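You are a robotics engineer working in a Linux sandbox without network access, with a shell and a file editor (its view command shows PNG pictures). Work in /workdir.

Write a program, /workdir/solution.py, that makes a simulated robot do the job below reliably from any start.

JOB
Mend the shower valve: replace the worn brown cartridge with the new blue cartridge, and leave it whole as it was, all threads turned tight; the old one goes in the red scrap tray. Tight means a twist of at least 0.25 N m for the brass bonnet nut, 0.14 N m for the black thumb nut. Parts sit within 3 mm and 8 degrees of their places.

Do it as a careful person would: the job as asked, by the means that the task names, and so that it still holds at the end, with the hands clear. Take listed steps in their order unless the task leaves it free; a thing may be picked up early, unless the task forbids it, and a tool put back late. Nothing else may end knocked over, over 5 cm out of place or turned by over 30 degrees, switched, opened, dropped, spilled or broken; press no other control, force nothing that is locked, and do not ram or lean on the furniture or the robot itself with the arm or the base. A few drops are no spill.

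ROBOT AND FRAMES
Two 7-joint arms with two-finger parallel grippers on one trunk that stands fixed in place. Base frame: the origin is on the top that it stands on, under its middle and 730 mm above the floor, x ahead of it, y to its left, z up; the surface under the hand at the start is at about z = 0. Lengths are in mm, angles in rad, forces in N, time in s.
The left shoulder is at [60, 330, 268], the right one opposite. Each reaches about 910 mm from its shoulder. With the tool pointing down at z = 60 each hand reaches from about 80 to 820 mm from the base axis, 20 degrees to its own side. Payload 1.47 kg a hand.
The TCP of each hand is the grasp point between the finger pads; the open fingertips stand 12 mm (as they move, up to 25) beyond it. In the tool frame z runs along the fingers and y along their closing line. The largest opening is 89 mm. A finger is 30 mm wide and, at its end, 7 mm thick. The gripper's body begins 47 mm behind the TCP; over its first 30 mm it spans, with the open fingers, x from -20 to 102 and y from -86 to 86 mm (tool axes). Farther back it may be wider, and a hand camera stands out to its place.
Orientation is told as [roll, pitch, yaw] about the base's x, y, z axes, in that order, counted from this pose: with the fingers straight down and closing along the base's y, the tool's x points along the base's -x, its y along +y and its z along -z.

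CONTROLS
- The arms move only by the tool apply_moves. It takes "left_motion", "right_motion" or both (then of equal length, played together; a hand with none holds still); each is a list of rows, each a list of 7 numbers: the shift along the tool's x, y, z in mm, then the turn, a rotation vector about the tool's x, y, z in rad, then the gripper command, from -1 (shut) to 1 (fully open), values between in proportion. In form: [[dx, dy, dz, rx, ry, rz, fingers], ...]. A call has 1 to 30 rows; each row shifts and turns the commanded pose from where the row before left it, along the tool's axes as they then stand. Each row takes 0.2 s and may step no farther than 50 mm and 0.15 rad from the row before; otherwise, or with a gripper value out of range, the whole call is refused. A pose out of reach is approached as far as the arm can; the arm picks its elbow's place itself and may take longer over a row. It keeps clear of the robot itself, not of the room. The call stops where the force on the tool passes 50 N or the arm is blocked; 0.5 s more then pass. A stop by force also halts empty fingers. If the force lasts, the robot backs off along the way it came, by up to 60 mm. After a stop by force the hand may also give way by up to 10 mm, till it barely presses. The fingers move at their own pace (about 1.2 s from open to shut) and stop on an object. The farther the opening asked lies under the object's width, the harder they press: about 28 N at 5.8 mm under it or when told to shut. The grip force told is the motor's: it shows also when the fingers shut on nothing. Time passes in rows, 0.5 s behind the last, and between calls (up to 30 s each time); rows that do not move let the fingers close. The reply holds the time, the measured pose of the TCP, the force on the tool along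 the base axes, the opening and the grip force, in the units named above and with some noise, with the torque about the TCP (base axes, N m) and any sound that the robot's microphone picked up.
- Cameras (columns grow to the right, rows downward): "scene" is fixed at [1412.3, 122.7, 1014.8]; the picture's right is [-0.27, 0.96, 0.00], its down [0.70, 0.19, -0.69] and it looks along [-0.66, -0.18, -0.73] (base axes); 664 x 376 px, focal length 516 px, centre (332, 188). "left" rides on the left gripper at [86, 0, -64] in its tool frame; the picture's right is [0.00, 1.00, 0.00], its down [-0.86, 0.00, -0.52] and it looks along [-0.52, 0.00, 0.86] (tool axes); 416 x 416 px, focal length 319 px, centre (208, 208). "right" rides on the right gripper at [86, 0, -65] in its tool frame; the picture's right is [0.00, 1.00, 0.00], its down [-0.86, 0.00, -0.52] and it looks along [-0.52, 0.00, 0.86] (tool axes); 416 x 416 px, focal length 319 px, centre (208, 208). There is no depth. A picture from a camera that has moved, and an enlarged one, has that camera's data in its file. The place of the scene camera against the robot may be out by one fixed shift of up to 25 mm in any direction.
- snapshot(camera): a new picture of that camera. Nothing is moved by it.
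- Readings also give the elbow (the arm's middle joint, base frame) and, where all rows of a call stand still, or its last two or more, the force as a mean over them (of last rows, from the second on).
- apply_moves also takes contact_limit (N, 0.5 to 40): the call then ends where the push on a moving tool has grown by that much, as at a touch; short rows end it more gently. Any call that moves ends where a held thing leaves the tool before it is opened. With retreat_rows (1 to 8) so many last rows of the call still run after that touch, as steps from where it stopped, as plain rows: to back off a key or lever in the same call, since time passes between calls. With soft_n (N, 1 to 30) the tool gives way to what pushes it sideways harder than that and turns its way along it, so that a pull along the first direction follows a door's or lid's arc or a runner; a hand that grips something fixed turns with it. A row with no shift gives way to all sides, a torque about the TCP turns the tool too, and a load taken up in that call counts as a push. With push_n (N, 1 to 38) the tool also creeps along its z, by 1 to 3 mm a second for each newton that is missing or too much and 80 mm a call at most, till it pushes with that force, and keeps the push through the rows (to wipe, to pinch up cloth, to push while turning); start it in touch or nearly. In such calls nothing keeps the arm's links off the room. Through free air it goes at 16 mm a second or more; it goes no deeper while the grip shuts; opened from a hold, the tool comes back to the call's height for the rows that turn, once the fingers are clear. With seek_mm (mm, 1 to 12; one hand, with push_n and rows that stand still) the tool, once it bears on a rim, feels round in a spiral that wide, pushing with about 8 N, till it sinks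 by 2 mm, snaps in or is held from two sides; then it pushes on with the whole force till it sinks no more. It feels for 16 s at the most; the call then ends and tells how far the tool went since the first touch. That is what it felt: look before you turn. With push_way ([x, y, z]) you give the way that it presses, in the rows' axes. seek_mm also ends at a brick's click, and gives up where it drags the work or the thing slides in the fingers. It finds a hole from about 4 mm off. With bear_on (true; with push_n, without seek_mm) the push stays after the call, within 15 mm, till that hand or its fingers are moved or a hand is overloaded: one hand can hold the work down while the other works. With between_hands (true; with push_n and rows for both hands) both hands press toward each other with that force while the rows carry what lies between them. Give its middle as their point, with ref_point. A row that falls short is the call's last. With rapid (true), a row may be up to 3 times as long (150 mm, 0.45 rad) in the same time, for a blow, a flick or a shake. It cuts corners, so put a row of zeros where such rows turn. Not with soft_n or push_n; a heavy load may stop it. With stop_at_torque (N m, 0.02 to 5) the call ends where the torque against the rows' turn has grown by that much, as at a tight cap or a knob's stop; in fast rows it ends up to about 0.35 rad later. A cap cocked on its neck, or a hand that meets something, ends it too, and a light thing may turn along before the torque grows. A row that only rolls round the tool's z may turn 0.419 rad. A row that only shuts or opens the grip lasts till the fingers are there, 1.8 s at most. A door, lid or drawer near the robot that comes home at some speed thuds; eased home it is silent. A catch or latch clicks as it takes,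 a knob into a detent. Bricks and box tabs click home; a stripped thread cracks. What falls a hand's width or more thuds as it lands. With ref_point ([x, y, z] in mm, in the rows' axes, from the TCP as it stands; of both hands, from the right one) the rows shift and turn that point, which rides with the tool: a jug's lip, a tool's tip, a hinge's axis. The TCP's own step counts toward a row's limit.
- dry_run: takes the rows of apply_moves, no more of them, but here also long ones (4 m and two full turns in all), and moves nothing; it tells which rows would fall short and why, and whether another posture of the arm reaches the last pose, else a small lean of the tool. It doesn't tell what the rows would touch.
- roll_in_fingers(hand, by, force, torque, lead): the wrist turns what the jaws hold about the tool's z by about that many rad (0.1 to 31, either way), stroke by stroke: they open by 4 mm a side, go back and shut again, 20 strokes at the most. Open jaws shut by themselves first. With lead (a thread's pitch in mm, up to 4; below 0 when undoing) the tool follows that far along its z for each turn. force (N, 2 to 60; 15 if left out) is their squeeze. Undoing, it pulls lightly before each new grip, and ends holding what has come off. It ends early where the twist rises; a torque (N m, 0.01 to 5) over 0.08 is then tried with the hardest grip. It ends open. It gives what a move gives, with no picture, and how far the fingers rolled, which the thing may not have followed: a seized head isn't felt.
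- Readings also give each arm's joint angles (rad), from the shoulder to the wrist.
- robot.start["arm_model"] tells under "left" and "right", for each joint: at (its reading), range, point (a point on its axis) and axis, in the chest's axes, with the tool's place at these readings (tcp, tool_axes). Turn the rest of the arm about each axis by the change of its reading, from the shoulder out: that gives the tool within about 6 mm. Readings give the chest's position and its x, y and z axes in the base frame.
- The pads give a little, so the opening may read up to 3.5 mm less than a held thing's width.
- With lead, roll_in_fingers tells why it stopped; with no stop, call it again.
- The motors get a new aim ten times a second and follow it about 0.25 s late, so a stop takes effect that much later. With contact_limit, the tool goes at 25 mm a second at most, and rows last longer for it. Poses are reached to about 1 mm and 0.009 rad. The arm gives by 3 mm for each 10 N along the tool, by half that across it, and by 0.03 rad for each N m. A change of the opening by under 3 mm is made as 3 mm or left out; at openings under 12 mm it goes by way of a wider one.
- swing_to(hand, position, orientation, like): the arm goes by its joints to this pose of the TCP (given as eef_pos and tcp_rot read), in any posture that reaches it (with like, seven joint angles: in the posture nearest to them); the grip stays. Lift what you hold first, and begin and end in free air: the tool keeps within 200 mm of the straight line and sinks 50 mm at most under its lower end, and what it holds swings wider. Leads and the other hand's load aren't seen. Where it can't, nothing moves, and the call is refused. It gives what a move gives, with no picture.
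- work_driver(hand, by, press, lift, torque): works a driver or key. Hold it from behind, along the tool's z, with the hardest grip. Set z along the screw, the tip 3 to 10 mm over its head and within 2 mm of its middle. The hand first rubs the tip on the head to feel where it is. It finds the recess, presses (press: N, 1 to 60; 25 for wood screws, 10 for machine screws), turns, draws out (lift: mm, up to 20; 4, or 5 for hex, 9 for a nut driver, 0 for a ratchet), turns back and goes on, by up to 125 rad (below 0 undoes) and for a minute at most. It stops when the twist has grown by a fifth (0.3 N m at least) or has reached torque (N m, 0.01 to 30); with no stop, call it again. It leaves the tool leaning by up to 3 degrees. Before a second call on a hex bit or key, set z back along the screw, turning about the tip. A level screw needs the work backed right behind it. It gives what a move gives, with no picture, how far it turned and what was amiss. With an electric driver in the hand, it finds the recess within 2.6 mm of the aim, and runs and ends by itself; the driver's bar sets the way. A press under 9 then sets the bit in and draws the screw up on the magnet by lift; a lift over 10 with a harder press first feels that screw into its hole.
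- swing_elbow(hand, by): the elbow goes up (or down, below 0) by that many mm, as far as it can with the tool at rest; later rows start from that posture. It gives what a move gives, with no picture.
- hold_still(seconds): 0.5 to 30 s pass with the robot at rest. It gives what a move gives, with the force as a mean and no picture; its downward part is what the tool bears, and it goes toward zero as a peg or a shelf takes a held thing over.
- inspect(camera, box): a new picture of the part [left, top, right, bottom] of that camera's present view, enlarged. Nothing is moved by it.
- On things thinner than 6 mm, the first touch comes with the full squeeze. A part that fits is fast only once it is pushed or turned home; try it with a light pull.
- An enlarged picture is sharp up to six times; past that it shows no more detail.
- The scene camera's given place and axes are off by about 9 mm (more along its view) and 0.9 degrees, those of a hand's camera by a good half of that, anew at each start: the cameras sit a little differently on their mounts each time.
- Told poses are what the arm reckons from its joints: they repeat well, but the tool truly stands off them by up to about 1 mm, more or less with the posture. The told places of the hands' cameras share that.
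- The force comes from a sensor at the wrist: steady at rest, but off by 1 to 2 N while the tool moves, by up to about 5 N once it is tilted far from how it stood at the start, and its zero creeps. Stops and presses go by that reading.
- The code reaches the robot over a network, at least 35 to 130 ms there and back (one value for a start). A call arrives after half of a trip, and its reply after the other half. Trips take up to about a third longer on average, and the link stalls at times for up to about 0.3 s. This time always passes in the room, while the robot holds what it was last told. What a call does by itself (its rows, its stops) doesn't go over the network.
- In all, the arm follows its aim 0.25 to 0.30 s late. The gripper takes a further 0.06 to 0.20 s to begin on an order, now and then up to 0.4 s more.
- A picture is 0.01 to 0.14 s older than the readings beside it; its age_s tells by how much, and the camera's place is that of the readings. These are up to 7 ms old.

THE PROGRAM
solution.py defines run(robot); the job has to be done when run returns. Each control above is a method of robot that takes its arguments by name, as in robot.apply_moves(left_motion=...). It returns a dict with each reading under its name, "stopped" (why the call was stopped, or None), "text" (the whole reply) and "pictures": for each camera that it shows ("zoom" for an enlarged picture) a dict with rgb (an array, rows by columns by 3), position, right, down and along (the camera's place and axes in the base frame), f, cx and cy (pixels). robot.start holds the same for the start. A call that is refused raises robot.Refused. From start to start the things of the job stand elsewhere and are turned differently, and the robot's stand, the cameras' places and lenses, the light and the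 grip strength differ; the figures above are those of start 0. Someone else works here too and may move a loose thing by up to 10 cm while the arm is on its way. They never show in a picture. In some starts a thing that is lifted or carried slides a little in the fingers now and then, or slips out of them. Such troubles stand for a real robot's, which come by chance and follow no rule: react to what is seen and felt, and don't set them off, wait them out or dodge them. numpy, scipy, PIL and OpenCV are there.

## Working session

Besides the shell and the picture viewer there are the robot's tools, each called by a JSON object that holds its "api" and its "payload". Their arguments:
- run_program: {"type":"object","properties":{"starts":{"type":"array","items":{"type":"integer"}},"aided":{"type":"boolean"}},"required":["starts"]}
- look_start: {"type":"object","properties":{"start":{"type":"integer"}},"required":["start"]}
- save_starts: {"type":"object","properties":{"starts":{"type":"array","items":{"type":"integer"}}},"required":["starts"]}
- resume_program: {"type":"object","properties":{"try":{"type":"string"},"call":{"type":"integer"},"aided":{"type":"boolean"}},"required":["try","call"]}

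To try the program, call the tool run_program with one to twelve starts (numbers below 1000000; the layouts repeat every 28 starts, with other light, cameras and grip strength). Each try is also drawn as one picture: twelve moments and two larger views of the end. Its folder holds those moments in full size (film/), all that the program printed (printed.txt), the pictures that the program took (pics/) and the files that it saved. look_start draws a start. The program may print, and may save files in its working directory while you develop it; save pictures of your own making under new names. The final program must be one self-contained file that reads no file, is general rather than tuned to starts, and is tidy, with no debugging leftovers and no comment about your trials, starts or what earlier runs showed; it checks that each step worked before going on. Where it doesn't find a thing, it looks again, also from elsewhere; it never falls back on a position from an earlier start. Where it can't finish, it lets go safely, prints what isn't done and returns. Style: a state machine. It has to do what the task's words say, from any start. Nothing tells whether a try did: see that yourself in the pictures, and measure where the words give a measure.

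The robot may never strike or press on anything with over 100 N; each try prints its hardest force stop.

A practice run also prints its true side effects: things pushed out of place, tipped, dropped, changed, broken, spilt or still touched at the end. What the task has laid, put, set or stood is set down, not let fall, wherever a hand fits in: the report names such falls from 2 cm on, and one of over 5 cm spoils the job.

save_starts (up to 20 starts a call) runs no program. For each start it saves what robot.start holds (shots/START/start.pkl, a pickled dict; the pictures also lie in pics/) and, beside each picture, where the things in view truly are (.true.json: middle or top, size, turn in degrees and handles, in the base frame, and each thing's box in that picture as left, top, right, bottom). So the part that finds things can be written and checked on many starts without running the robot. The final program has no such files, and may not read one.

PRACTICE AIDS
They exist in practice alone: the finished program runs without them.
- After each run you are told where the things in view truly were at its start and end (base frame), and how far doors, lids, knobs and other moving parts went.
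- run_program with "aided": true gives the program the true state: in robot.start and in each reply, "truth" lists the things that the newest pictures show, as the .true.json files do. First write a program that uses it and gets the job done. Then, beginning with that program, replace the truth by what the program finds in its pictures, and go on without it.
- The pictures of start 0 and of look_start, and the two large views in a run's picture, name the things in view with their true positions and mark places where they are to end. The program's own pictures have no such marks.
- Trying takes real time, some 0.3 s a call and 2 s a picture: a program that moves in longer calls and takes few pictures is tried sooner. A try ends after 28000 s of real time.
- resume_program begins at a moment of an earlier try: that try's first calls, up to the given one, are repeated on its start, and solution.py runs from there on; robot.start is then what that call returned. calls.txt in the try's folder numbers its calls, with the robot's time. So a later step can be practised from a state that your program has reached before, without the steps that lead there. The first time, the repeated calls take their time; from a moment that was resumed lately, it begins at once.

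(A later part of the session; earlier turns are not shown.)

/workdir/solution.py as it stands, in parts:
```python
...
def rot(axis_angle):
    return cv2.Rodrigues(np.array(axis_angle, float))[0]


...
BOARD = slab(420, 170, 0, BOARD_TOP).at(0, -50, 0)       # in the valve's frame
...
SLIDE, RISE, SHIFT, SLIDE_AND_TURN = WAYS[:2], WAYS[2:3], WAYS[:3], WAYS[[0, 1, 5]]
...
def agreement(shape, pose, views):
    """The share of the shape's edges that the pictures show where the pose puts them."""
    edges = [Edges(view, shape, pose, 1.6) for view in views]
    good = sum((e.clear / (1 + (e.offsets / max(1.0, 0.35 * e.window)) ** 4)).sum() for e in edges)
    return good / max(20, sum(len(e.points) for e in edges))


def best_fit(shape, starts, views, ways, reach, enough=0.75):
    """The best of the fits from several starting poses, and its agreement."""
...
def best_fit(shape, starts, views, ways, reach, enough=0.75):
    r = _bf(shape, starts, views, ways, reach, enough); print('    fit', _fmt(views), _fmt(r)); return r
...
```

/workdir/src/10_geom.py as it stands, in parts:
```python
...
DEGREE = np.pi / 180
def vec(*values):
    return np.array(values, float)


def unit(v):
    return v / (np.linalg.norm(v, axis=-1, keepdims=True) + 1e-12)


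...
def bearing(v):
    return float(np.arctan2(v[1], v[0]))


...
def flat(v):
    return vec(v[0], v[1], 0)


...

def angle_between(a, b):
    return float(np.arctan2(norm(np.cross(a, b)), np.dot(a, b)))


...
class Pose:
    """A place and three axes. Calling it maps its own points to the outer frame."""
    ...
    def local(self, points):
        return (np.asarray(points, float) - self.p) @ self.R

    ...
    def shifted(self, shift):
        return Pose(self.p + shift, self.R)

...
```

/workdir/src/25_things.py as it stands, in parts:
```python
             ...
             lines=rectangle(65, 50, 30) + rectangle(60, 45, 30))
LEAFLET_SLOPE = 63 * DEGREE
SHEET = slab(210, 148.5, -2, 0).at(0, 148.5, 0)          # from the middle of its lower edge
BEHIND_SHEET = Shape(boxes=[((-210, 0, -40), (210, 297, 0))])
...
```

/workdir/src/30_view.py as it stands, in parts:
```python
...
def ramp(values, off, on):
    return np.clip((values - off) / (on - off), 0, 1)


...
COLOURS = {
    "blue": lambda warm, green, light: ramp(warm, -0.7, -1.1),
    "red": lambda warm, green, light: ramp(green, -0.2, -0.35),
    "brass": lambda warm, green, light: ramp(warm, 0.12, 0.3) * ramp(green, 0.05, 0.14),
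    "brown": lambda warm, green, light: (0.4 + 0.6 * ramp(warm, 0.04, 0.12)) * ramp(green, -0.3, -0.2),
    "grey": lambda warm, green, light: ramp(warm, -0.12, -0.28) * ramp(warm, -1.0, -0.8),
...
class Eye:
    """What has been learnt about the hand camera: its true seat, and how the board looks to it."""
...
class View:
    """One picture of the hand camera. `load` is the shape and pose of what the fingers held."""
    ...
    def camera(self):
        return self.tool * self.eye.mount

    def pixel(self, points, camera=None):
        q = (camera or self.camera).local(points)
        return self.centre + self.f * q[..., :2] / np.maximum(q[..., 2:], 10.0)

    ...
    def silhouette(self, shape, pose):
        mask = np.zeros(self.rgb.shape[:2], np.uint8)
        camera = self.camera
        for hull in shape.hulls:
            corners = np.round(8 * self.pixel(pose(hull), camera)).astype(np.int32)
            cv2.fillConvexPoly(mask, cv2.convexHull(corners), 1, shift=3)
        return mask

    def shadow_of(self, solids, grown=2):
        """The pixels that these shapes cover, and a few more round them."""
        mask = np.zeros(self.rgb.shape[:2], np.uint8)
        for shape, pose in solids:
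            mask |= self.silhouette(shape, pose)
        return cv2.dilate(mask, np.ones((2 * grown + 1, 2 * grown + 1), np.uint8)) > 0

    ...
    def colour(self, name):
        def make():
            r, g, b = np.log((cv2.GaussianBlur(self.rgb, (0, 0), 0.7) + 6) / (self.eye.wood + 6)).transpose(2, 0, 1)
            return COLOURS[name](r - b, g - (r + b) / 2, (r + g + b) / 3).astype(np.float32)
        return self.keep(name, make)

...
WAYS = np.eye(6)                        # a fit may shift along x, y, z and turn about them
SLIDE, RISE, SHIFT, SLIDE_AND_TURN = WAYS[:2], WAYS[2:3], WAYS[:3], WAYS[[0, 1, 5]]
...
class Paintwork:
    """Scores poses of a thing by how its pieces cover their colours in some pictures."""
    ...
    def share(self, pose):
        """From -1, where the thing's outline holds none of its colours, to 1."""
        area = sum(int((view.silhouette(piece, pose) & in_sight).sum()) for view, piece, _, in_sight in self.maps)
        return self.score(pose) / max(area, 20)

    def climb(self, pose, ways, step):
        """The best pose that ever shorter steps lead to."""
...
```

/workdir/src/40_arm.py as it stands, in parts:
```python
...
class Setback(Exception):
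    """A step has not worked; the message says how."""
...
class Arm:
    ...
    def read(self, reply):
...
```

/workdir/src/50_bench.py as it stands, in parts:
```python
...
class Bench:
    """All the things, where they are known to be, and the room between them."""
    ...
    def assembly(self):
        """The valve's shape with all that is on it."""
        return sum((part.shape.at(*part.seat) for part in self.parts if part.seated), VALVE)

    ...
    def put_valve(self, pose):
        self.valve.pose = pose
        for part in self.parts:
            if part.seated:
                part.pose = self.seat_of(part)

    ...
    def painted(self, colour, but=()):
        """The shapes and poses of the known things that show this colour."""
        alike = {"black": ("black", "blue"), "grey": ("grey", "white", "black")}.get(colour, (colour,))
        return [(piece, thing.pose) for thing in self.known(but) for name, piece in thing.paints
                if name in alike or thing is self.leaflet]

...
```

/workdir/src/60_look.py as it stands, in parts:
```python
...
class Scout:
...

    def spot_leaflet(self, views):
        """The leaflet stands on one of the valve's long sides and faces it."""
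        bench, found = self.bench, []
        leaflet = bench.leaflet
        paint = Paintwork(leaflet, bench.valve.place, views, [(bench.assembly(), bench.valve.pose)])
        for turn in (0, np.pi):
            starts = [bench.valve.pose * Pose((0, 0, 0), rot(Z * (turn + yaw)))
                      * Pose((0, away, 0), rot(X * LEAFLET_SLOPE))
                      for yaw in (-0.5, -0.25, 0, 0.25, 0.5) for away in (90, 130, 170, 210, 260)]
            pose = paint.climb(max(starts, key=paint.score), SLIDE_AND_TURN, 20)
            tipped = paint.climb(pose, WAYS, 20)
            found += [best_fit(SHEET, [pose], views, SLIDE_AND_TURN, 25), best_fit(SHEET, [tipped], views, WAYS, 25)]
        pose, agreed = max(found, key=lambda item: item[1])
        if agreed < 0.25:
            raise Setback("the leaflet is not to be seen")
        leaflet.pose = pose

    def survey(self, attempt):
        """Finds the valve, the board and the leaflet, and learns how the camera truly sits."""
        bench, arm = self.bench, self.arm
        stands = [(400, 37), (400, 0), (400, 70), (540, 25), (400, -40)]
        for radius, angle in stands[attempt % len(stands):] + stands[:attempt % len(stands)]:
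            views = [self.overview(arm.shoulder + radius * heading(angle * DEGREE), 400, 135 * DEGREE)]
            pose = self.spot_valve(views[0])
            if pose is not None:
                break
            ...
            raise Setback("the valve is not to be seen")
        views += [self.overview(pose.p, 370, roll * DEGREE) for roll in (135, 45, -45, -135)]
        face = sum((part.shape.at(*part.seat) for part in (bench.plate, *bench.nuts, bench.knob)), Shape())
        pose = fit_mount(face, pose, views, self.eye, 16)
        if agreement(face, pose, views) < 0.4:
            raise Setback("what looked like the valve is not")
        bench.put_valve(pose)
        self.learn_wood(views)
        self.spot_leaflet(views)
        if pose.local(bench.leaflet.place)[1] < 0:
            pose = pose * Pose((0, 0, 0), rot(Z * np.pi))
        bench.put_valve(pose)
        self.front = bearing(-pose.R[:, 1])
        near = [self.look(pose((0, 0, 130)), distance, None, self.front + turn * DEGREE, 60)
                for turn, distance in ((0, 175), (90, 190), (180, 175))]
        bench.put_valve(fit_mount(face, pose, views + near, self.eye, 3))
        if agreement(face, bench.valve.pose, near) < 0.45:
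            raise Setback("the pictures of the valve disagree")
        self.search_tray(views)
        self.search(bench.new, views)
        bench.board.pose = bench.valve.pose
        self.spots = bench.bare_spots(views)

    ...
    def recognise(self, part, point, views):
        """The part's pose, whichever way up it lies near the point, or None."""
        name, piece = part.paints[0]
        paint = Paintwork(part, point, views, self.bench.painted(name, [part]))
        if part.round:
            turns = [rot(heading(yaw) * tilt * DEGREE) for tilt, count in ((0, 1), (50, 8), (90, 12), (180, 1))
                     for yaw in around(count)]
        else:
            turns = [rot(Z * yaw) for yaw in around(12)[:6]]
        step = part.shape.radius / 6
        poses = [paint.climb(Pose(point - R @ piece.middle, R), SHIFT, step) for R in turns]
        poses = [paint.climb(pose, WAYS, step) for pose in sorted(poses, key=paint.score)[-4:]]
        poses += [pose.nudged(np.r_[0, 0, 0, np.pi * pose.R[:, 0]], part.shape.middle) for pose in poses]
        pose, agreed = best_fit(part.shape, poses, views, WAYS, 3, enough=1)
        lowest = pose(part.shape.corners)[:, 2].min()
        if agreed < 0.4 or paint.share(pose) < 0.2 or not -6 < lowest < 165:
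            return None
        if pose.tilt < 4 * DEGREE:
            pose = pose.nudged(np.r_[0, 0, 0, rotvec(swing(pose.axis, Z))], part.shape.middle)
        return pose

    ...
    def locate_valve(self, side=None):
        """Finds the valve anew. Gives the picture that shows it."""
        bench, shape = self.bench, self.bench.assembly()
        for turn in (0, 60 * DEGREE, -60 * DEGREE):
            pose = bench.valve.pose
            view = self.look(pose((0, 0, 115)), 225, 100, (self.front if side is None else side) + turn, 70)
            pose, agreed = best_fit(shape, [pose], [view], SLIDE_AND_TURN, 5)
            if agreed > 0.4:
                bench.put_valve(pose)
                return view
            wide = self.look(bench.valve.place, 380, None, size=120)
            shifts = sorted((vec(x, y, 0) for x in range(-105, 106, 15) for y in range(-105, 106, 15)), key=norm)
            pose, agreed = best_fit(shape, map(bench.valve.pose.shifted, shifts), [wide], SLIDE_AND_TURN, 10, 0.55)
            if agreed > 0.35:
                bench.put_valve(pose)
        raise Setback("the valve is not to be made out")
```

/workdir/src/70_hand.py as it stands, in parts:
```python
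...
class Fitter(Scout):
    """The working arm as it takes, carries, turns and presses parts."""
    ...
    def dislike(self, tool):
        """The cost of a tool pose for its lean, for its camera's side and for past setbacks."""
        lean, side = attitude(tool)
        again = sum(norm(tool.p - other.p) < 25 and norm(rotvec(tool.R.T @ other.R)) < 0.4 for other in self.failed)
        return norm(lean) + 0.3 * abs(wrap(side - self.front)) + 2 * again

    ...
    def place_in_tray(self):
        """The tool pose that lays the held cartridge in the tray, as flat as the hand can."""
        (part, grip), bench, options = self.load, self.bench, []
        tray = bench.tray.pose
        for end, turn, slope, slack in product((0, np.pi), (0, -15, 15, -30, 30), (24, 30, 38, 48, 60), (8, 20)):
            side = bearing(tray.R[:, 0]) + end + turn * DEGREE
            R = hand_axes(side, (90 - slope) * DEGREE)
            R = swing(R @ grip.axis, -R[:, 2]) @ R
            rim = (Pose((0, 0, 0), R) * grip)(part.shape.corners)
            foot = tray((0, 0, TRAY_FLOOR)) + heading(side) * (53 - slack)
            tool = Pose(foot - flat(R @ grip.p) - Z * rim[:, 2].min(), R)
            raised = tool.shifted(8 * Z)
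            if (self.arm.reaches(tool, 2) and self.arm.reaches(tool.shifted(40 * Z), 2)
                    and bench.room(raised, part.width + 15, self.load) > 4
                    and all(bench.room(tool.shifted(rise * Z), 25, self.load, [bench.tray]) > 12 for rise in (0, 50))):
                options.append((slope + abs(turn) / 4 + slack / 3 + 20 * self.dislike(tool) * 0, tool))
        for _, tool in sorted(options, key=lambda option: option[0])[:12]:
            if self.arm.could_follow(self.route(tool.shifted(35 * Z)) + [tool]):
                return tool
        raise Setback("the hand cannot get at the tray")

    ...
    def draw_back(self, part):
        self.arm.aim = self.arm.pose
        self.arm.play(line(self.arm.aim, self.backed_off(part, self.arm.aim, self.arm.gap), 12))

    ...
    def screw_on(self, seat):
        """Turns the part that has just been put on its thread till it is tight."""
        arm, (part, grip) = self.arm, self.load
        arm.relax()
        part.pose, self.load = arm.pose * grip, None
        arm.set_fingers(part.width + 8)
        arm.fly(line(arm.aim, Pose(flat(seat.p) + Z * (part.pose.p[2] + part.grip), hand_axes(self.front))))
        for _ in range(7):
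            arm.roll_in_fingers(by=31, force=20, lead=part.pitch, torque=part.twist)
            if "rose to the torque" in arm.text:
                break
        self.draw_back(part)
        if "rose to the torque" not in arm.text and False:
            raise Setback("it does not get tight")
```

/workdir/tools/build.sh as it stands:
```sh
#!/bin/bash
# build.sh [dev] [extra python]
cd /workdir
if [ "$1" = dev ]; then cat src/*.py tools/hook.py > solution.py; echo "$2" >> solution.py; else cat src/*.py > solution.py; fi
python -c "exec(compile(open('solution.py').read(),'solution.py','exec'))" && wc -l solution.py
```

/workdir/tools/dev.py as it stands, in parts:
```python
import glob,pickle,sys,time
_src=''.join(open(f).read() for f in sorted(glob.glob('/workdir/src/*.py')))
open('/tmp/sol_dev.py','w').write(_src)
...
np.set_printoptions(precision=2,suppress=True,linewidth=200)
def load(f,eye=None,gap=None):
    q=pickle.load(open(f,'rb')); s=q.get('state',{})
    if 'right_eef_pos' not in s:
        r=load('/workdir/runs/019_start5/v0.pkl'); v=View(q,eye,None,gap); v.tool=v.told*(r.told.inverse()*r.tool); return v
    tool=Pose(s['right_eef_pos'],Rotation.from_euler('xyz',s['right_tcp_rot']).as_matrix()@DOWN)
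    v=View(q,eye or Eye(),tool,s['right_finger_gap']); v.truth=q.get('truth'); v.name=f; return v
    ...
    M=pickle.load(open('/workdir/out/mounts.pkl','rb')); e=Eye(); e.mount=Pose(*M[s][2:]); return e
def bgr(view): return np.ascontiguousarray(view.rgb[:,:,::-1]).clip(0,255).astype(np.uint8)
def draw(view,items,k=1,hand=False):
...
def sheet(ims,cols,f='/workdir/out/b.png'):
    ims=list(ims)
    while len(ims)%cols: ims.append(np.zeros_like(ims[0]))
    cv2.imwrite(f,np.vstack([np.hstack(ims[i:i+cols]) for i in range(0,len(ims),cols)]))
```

```bash
cd /workdir && ls -la --time-style=full-iso runs/020_start4 runs/020_start8 | head -80; grep -v "^    #\|^    v[0-9]" runs/020_start4/printed.txt | cut -c1-200 | head -90; tail -1 runs/020_start8/printed.txt
```

```text
runs/020_start4:
total 12132
drwxr-xr-x  4 agent agent    4096 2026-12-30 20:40:38.395084453 +0000 .
drwxr-xr-x 28 agent agent    4096 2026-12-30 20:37:34.419076693 +0000 ..
-rw-r--r--  1 agent agent    2290 1970-01-01 00:00:00.000000000 +0000 calls.txt
drwxr-xr-x  2 agent agent    4096 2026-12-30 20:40:38.375084452 +0000 film
-rw-r--r--  1 agent agent 1507100 1970-01-01 00:00:00.000000000 +0000 film.png
drwxr-xr-x  2 agent agent    4096 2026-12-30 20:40:29.455972072 +0000 pics
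-rw-r--r--  1 agent agent   17608 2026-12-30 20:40:30.467084118 +0000 printed.txt
-rw-r--r--  1 agent agent   79321 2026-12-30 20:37:34.425100070 +0000 solution.py
-rw-r--r--  1 agent agent    1850 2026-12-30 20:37:41.573579883 +0000 v000.pkl
-rw-r--r--  1 agent agent  246464 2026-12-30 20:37:41.571076994 +0000 v000.png
-rw-r--r--  1 agent agent    1850 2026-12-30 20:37:43.034601508 +0000 v001.pkl
-rw-r--r--  1 agent agent  256749 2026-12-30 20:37:43.031077056 +0000 v001.png
-rw-r--r--  1 agent agent    1850 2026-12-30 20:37:46.530577419 +0000 v002.pkl
-rw-r--r--  1 agent agent  259003 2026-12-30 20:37:46.527077204 +0000 v002.png
-rw-r--r--  1 agent agent    1850 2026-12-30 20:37:50.061660384 +0000 v003.pkl
-rw-r--r--  1 agent agent  275694 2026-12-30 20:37:50.059077352 +0000 v003.png
-rw-r--r--  1 agent agent    1850 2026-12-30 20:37:53.428563573 +0000 v004.pkl
-rw-r--r--  1 agent agent  287646 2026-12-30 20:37:53.423077494 +0000 v004.png
-rw-r--r--  1 agent agent    3272 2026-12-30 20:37:58.479077708 +0000 v005.pkl
-rw-r--r--  1 agent agent  240990 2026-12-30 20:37:58.475077707 +0000 v005.png
-rw-r--r--  1 agent agent    3272 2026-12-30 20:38:02.237964114 +0000 v006.pkl
-rw-r--r--  1 agent agent  249618 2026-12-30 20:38:02.235077866 +0000 v006.png
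-rw-r--r--  1 agent agent    3272 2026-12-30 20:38:06.358560041 +0000 v007.pkl
-rw-r--r--  1 agent agent  235827 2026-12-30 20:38:06.355078040 +0000 v007.png
-rw-r--r--  1 agent agent    3431 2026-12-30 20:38:14.850853415 +0000 v008.pkl
-rw-r--r--  1 agent agent  233473 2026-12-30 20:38:14.847078398 +0000 v008.png
-rw-r--r--  1 agent agent    3431 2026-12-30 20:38:16.840382948 +0000 v009.pkl
-rw-r--r--  1 agent agent  204815 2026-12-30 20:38:16.835078482 +0000 v009.png
-rw-r--r--  1 agent agent    3431 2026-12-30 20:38:24.362454408 +0000 v010.pkl
-rw-r--r--  1 agent agent  203211 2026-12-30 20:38:24.359078799 +0000 v010.png
-rw-r--r--  1 agent agent    3431 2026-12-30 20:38:30.073226523 +0000 v011.pkl
-rw-r--r--  1 agent agent  240528 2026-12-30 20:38:30.071079040 +0000 v011.png
-rw-r--r--  1 agent agent    3431 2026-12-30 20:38:32.569876799 +0000 v012.pkl
-rw-r--r--  1 agent agent  212695 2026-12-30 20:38:32.567079145 +0000 v012.png
-rw-r--r--  1 agent agent    3431 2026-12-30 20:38:36.748159897 +0000 v013.pkl
-rw-r--r--  1 agent agent  214815 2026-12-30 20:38:36.743079322 +0000 v013.png
-rw-r--r--  1 agent agent    3431 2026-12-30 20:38:40.934948632 +0000 v014.pkl
-rw-r--r--  1 agent agent  228342 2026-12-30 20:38:40.931079498 +0000 v014.png
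-rw-r--r--  1 agent agent    3561 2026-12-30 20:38:42.958565109 +0000 v015.pkl
-rw-r--r--  1 agent agent  218866 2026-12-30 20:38:42.955079584 +0000 v015.png
-rw-r--r--  1 agent agent    3431 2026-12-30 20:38:45.359277856 +0000 v016.pkl
-rw-r--r--  1 agent agent  257447 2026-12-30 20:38:45.355079685 +0000 v016.png
-rw-r--r--  1 agent agent    3056 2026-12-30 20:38:50.546778527 +0000 v017.pkl
-rw-r--r--  1 agent agent  214945 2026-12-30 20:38:50.543079904 +0000 v017.png
-rw-r--r--  1 agent agent    3302 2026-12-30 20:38:54.285750111 +0000 v018.pkl
-rw-r--r--  1 agent agent  229190 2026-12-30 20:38:54.283080061 +0000 v018.png
-rw-r--r--  1 agent agent    3302 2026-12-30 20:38:57.546654933 +0000 v019.pkl
-rw-r--r--  1 agent agent  238807 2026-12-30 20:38:57.543080199 +0000 v019.png
-rw-r--r--  1 agent agent    3174 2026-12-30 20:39:02.035481174 +0000 v020.pkl
-rw-r--r--  1 agent agent  244057 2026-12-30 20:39:02.031080388 +0000 v020.png
-rw-r--r--  1 agent agent    3303 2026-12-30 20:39:08.103411644 +0000 v021.pkl
-rw-r--r--  1 agent agent  264863 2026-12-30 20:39:08.099080644 +0000 v021.png
-rw-r--r--  1 agent agent    3431 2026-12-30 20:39:10.705172465 +0000 v022.pkl
-rw-r--r--  1 agent agent  248844 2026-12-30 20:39:10.699080754 +0000 v022.png
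-rw-r--r--  1 agent agent    3431 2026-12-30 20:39:15.280482378 +0000 v023.pkl
-rw-r--r--  1 agent agent  301334 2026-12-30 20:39:15.275080947 +0000 v023.png
-rw-r--r--  1 agent agent    3431 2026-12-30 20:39:18.334335182 +0000 v024.pkl
-rw-r--r--  1 agent agent  252850 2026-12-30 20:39:18.331081076 +0000 v024.png
-rw-r--r--  1 agent agent    3431 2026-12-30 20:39:21.590089141 +0000 v025.pkl
-rw-r--r--  1 agent agent  238146 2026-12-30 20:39:21.587081213 +0000 v025.png
-rw-r--r--  1 agent agent    3431 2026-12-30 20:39:24.233436661 +0000 v026.pkl
-rw-r--r--  1 agent agent  294495 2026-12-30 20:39:24.231081325 +0000 v026.png
-rw-r--r--  1 agent agent    3174 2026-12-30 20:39:28.337308327 +0000 v027.pkl
-rw-r--r--  1 agent agent  224446 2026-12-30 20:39:28.335081498 +0000 v027.png
-rw-r--r--  1 agent agent    3302 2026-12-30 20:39:31.519531553 +0000 v028.pkl
-rw-r--r--  1 agent agent  237307 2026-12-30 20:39:31.515081632 +0000 v028.png
-rw-r--r--  1 agent agent    3302 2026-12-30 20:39:33.739321420 +0000 v029.pkl
-rw-r--r--  1 agent agent  263227 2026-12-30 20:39:33.735081725 +0000 v029.png
-rw-r--r--  1 agent agent    3174 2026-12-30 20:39:37.729197054 +0000 v030.pkl
-rw-r--r--  1 agent agent  252047 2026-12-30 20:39:37.723081894 +0000 v030.png
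-rw-r--r--  1 agent agent    2795 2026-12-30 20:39:44.493476162 +0000 v031.pkl
-rw-r--r--  1 agent agent  225231 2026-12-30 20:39:44.491082179 +0000 v031.png
-rw-r--r--  1 agent agent    3171 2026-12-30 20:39:48.184539942 +0000 v032.pkl
-rw-r--r--  1 agent agent  281938 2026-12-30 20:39:48.179082335 +0000 v032.png
-rw-r--r--  1 agent agent    3303 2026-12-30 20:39:51.265809086 +0000 v033.pkl
-rw-r--r--  1 agent agent  257486 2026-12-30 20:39:51.263082465 +0000 v033.png
-rw-r--r--  1 agent agent    3303 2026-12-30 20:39:54.452480476 +0000 v034.pkl
-rw-r--r--  1 agent agent  255329 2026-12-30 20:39:54.447082599 +0000 v034.png
== survey [knob] call 2 t5 wall4
  spot_valve v0 -> P[383.25  37.04   0.  ] tilt0.0@0 yaw45.2 cpu0.0
    mount P[382.25  35.27   0.  ] tilt0.0@0 yaw45.1 [ 87.41  -3.19 -69.73] 0.80
    fit (v0 v1 v2 v3) (P[347.68 138.51   0.  ] tilt63.0@-16 yaw74.5 0.29)
    fit (v0 v1 v2 v3) (P[351.83 134.96  50.4 ] tilt51.7@-13 yaw73.0 0.77)
    fit (v0 v1 v2 v3) (P[ 561.43 -144.18    0.  ] tilt63.0@135 yaw-135.0 0.48)
    fit (v0 v1 v2 v3) (P[ 559.29 -148.07   -1.92] tilt67.9@135 yaw-135.3 0.49)
    mount P[382.15  35.31   0.  ] tilt0.0@0 yaw45.0 [ 87.66  -3.15 -70.2 ] 0.78
  fit_tray [666.14 165.64  30.  ] -> True cpu0.3
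    fit (v9 v10) (P[462.4  203.9   12.25] tilt0.1@-57 yaw9.6 0.84)
  recognise new cartridge [463.77 205.55  41.26] -> None cpu0.9
  examine new cartridge v1 [332.57 168.63] -> None cpu1.1
    fit (v12 v13) (P[462.47 203.59  12.1 ] tilt0.2@127 yaw-20.5 0.81)
  recognise new cartridge [463.16 204.03  42.65] -> None cpu0.9
  examine new cartridge v3 [59.76 13.25] -> None cpu1.0
survey, knob: it is not to be seen
== back_off [knob] call 80 t106 wall123
== survey [knob] call 82 t109 wall125
  spot_valve v31 -> None cpu0.0
  spot_valve v32 -> P[380.28  35.6    0.  ] tilt0.0@0 yaw45.6 cpu0.1
    mount P[382.21  35.26   0.  ] tilt0.0@0 yaw45.0 [ 87.91  -2.82 -69.74] 0.81
    fit (v32 v33 v34 v35) (P[310.47  95.54   0.  ] tilt63.0@-33 yaw57.3 0.26)
    fit (v32 v33 v34 v35) (P[352.02 134.59  51.16] tilt50.3@-13 yaw73.0 0.73)
    fit (v32 v33 v34 v35) (P[ 565.51 -140.42    0.  ] tilt63.0@135 yaw-135.1 0.58)
    fit (v32 v33 v34 v35) (P[ 567.39 -144.45   -5.6 ] tilt64.6@134 yaw-135.7 0.58)
    mount P[382.19  35.26   0.  ] tilt0.0@0 yaw45.0 [ 87.64  -2.55 -70.2 ] 0.79
  fit_tray [668.27 166.46  30.  ] -> True cpu0.3
    fit (v41 v42) (P[462.74 203.9   12.39] tilt0.2@155 yaw6.8 0.81)
  recognise new cartridge [462.53 205.31  39.68] -> P[462.6  203.96  12.39] tilt0.0@155 yaw6.8 cpu0.9
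  examine new cartridge v32 [229.13 274.24] -> P[462.6  203.96  12.39] tilt0.0@155 yaw6.8 cpu1.1
== take_off [knob] call 109 t156 wall175
END calls 109 t 156.4 wall 175 cpu 10
END calls 25 t 44.9 wall 45 cpu 5
```

```bash
cd /workdir && python - <<'E'
import re
s=open('tools/dev.py').read()
a=s.index('def load('); b=s.index('def bgr(')
new='''class _E: pass
def load(run,i,eye=None):
    d=glob.glob(f'/workdir/runs/{run}')[0]
    q=pickle.load(open(f'{d}/v{i:03d}.pkl','rb')); q['rgb']=cv2.imread(f'{d}/v{i:03d}.png')[:,:,::-1]
    if eye is None:
        eye=Eye.__new__(Eye); eye.mount=Pose(*q['mount']); eye.wood=q['wood']; eye.f=319; eye.centre=vec(208,208)
    b=Bench()
    for t,p in zip([b.board,b.valve,b.leaflet,b.tray,*b.parts],q['poses']): t.pose=p and Pose(*p)
    for p,s in zip(b.parts,q['seated']): p.seated=s
    tool=Pose(*q['tool']); ld=q['load'] and (b.parts[q['load'][0]],Pose(*q['load'][1]))
    v=View(q,eye,tool,q['gap'],(ld[0].shape,tool*ld[1]) if ld and q['past'] else None)
    v.bench=b; v.truth=q['truth']; v.held=ld; v.front=q['front']; v.idx=i
    return v
class _Arm(Arm):
    def __init__(s,v): s.shoulder=vec(60,-330,268); s.aim=s.pose=v.tool; s.gap=s.opening=v.gap; s.last_joint=0
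    def could_follow(s,p): return True
def fitter(v):
    f=Fitter.__new__(Fitter); f.arm=_Arm(v); f.bench=v.bench; f.eye=v.eye; f.front=v.front; f.load=v.held; f.failed=[]; f.spots=[]; return f
def fmt(x): return f'P{x.p} tilt{np.degrees(x.tilt):.1f}@{np.degrees(bearing(x.axis)):.0f} yaw{np.degrees(bearing(x.R[:,0])):.1f}' if x is not None else 'None'
'''
open('tools/dev.py','w').write(s[:a]+new+s[b:])
E
cd tools && cat > t1.py <<'E'
exec(open('dev.py').read())
vs=[load('020_start4',i) for i in (9,10,12,13)]
for t in vs[0].truth: print(t['name'],t.get('centre',t.get('top')),t.get('tilt'))
b=vs[0].bench
ims=[]
for v in vs:
    ims.append(cv2.resize(bgr(v),(300,300)))
for v in vs:
    m=v.shadow_of(b.painted('blue',[b.new]),0)
    ims.append(cv2.resize(np.dstack([v.colour('blue')*255,v.colour('brass')*255,m*120]).astype(np.uint8),(300,300)))
sheet(ims,4)
E
python t1.py
```

```text
new blue cartridge [462.0, 204.0, 60.0] 0
white shower knob [382.0, 35.0, 155.0] 0
nickel cover plate [382.0, 35.0, 127.0] 0
black thumb nut [340.0, -7.0, 128.0] 0
black thumb nut [424.0, 78.0, 128.0] 0
red scrap tray [672.0, 170.0, 16.0] None
shower valve [382.0, 35.0, 74.0] 0
leaflet [245.0, 177.0, 162.0] 10
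shower valve board [417.0, 0.0, 12.0] 0
red scrap tray [672.0, 170.0, 27.0] 0
```

View /workdir/out/b.png

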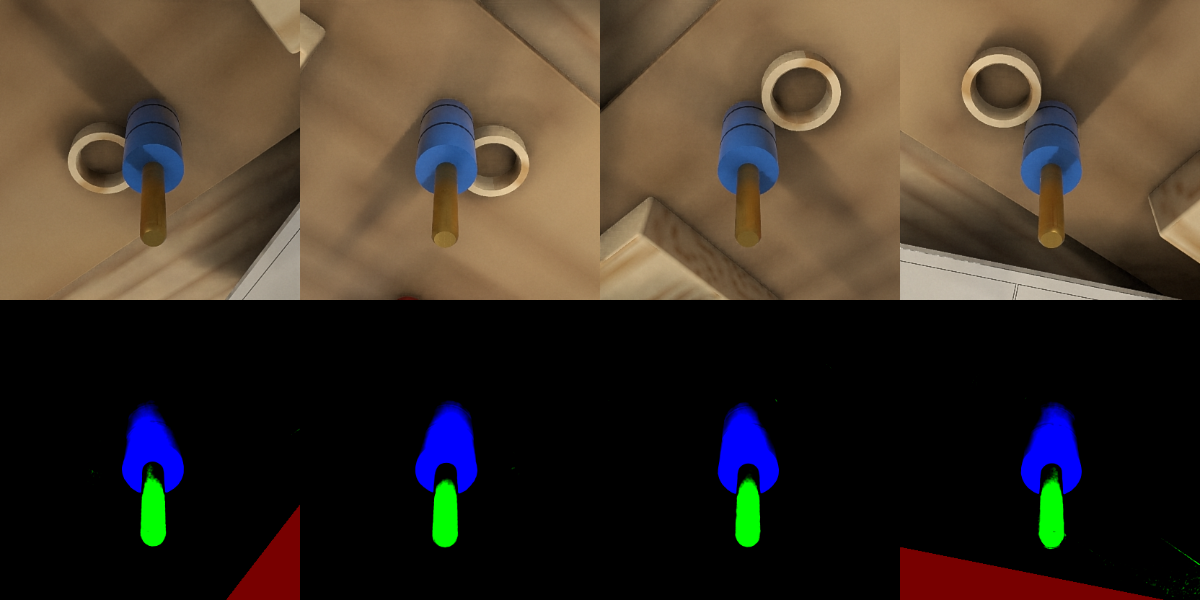

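```bash
cd /workdir/tools && cat > t1.py <<'E'
exec(open('dev.py').read())
vs=[load('020_start4',i) for i in (9,10)]
b=vs[0].bench
pose=Pose([462.4,203.9,12.25])
p=Paintwork(b.new,pose.p,vs,b.painted('blue',[b.new]))
print(p.share(pose), vs[0].eye.wood)
for view,piece,worth,ins in p.maps:
    m=view.silhouette(piece,pose)>0; print(view.rgb.shape,m.sum(),worth[m].sum())
v=vs[0]
r,g,bb=np.log((cv2.GaussianBlur(v.rgb,(0,0),.7)+6)/(v.eye.wood+6)).transpose(2,0,1)
for z in (3,8,15,22,35,45,60,70,85):
    P=pose((0,0,z))+unit(flat(v.camera.p-pose.p))*(14 if z<50 else 5)
    x,y=v.pixel(P).round().astype(int); print(z,v.rgb[y,x],(r-bb)[y,x],(g-(r+bb)/2)[y,x])
E
python t1.py
```

```text
0.18004071193049115 [134.32 106.13  73.8 ]
(104, 104, 3) 631 103.95802
(104, 104, 3) 267 35.12953
(104, 104, 3) 637 158.61264
(104, 104, 3) 278 28.713615
3 [37. 35. 39.] -0.5756614 -0.134511
8 [41. 42. 49.] -0.73785853 -0.13916469
15 [39. 42. 54.] -0.84493935 -0.14382678
22 [38. 45. 62.] -0.98856235 -0.13132638
35 [33. 47. 72.] -1.259321 -0.09385216
45 [29. 46. 74.] -1.3890417 -0.072511494
60 [57. 43. 25.] 0.16461879 0.06269133
70 [76. 50. 15.] 0.8035185 0.23789209
85 [84. 57. 17.] 0.7914438 0.25786668
```

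```bash
cd /workdir/tools && ls -la --time-style=full-iso ../runs/020_start8/{solution.py,v000.png,printed.txt} && cat > t1.py <<'E'
exec(open('dev.py').read())
for run in ('020_start4','020_start8'):
    last=load(run,10); vs=[load(run,i,last.eye) for i in range(5)]
    b=last.bench
    for turn in (0,np.pi):
        p=b.valve.pose*Pose((0,0,0),rot(Z*turn))
        t=time.time(); print(run,turn,agreement(BOARD,p,vs)); q,a=best_fit(BOARD,[p],vs,SLIDE,8); print('  ',fmt(q),a,time.time()-t)
    print(fmt(b.leaflet.pose))
E
python t1.py
```

```text
-rw-r--r-- 1 agent agent   5067 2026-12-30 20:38:08.523078131 +0000 ../runs/020_start8/printed.txt
-rw-r--r-- 1 agent agent  79321 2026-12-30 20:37:22.224822314 +0000 ../runs/020_start8/solution.py
-rw-r--r-- 1 agent agent 225987 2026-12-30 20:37:28.555076445 +0000 ../runs/020_start8/v000.png
020_start4 0 0.5250475020185742
   P[381.65  36.01   0.  ] tilt0.0@0 yaw45.0 0.5554681357790907 0.22095727920532227
020_start4 3.141592653589793 0.17920397983324868
   P[383.18  34.23   0.  ] tilt0.0@0 yaw-135.0 0.18652683255273184 0.18960309028625488
P[351.83 134.96  50.4 ] tilt51.7@-13 yaw73.0
020_start8 0 0.4142529366215196
   P[ 594.19 -104.5     0.  ] tilt0.0@0 yaw45.2 0.447508316277384 0.19022798538208008
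020_start8 3.141592653589793 0.14627882247925708
   P[ 595.47 -106.02    0.  ] tilt0.0@0 yaw-134.8 0.16116277464659987 0.18694353103637695
P[461.1   24.85   5.53] tilt60.3@-46 yaw44.6
```

```bash
cd /workdir && cat > tools/ed.py <<'E'
def rep(f,a,b,n=1):
    p='/workdir/src/'+f if not f.startswith('/') else f
    import glob
    p=glob.glob(p+'*')[0] if not p.endswith('.py') else p
    s=open(p).read()
    assert s.count(a)>=1, ('missing',f,a[:70])
    assert n==0 or s.count(a)==n, ('count',s.count(a),f,a[:70])
    open(p,'w').write(s.replace(a,b))
def between(f,a,b,new):
    import glob
    p=glob.glob('/workdir/src/'+f+'*')[0]; s=open(p).read()
    i=s.index(a); j=s.index(b,i+1) if b else len(s)
    open(p,'w').write(s[:i]+new+s[j:])
E
python - <<'E'
exec(open('/workdir/tools/ed.py').read())
rep('25','LEAFLET_SLOPE = 63 * DEGREE\n','')
rep('30','''(0.4 + 0.6 * ramp(warm, 0.04, 0.12)) * ramp(green, -0.3, -0.2),''','''((0.4 * ramp(warm, -0.6, -0.3) + 0.6 * ramp(warm, 0.04, 0.12))
                                         * ramp(green, -0.3, -0.2)),''')
rep('30','ramp(warm, -0.7, -1.1)','ramp(warm, -0.68, -1.02)')
between('60','    def spot_leaflet','    def survey','''    def spot_board(self, valve, views):
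        """The board's pose. It lies square to the valve, one way round or the other."""
        starts = (valve.shifted(shift) * Pose((0, 0, 0), rot(Z * turn))
                  for shift in shifts(100, 25) for turn in (0, np.pi))
        pose, agreed = best_fit(BOARD, starts, views[1:], SLIDE, 14, 0.33)
        if agreed < 0.2:
            raise Setback("the board is not to be made out")
        return pose

    def spot_leaflet(self, board, views):
        """The leaflet stands behind the valve and leans away from it."""
        bench, leaflet = self.bench, self.bench.leaflet
        paint = Paintwork(leaflet, bench.valve.place, views, [(bench.assembly(), bench.valve.pose)])
        starts = [board * Pose((0, 0, 0), rot(Z * yaw)) * Pose((0, away, 5), rot(X * 60 * DEGREE))
                  for yaw in (-0.5, -0.25, 0, 0.25, 0.5) for away in (90, 130, 170, 210, 260)]
        likeliest = sorted(starts, key=paint.score, reverse=True)[:4]
        stood = (paint.climb(start, SLIDE_AND_TURN, 20) for start in likeliest)
        guesses = (guess for pose in stood for guess in (pose, paint.climb(pose, WAYS, 20)))
        pose, agreed = best_fit(SHEET, guesses, views, WAYS, 25, 0.7)
        if agreed < 0.3:
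            raise Setback("the leaflet is not to be seen")
        leaflet.pose = pose

''')
rep('60','''        self.spot_leaflet(views)
        if pose.local(bench.leaflet.place)[1] < 0:
            pose = pose * Pose((0, 0, 0), rot(Z * np.pi))
        bench.put_valve(pose)
''','''        board = self.spot_board(pose, views)
        pose = Pose(pose.p, board.R)
        bench.put_valve(pose)
        self.spot_leaflet(board, views)
''')
rep('60','bench.board.pose = bench.valve.pose','bench.board.pose = board')
rep('60','''            shifts = sorted((vec(x, y, 0) for x in range(-105, 106, 15) for y in range(-105, 106, 15)), key=norm)
            pose, agreed = best_fit(shape, map(bench.valve.pose.shifted, shifts), [wide], SLIDE_AND_TURN, 10, 0.55)''','''            starts = map(bench.valve.pose.shifted, shifts(105, 15))
            pose, agreed = best_fit(shape, starts, [wide], SLIDE_AND_TURN, 10, 0.55)''')
rep('10','def angle_between','''def shifts(farthest, step):
    """A grid of level shifts, the shortest first."""
    steps = np.arange(-farthest, farthest + 1, step)
    return sorted((vec(x, y, 0) for x in steps for y in steps), key=norm)


def angle_between''')
rep('60','paint.share(pose) < 0.2','paint.share(pose) < -0.2',2)
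rep('70',' + 20 * self.dislike(tool) * 0','')
rep('70','''            if "rose to the torque" in arm.text:
                break
        self.draw_back(part)
        if "rose to the torque" not in arm.text and False:
            raise Setback("it does not get tight")''','''            if "rose to the torque" in arm.text:
                return self.draw_back(part)
        raise Setback("it does not get tight")''')
E
cd tools && cat > t1.py <<'E'
exec(open('dev.py').read())
for run in ('020_start4','020_start8'):
    last=load(run,10); vs=[load(run,i,last.eye) for i in range(5)]
    f=fitter(last); t=time.time()
    bo=f.spot_board(last.bench.valve.pose*Pose((0,0,0),rot(Z*np.pi)),vs); print(fmt(bo),time.time()-t)
    f.spot_leaflet(bo,vs); print(fmt(f.bench.leaflet.pose),agreement(SHEET,f.bench.leaflet.pose,vs),time.time()-t)
E
python t1.py; cd ..; tools/build.sh dev "DEV['quiet']=True"
```

```text
P[381.66  35.9    0.  ] tilt0.0@0 yaw45.0 0.31883931159973145
P[351.8  134.91  50.57] tilt51.7@-13 yaw73.0 0.7683512713585355 0.5486793518066406
P[ 594.45 -104.39    0.  ] tilt0.0@0 yaw45.2 0.28206801414489746
P[460.7   24.98   4.81] tilt60.5@-45 yaw44.6 0.8637100689767035 0.48624515533447266
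1737 solution.py
```

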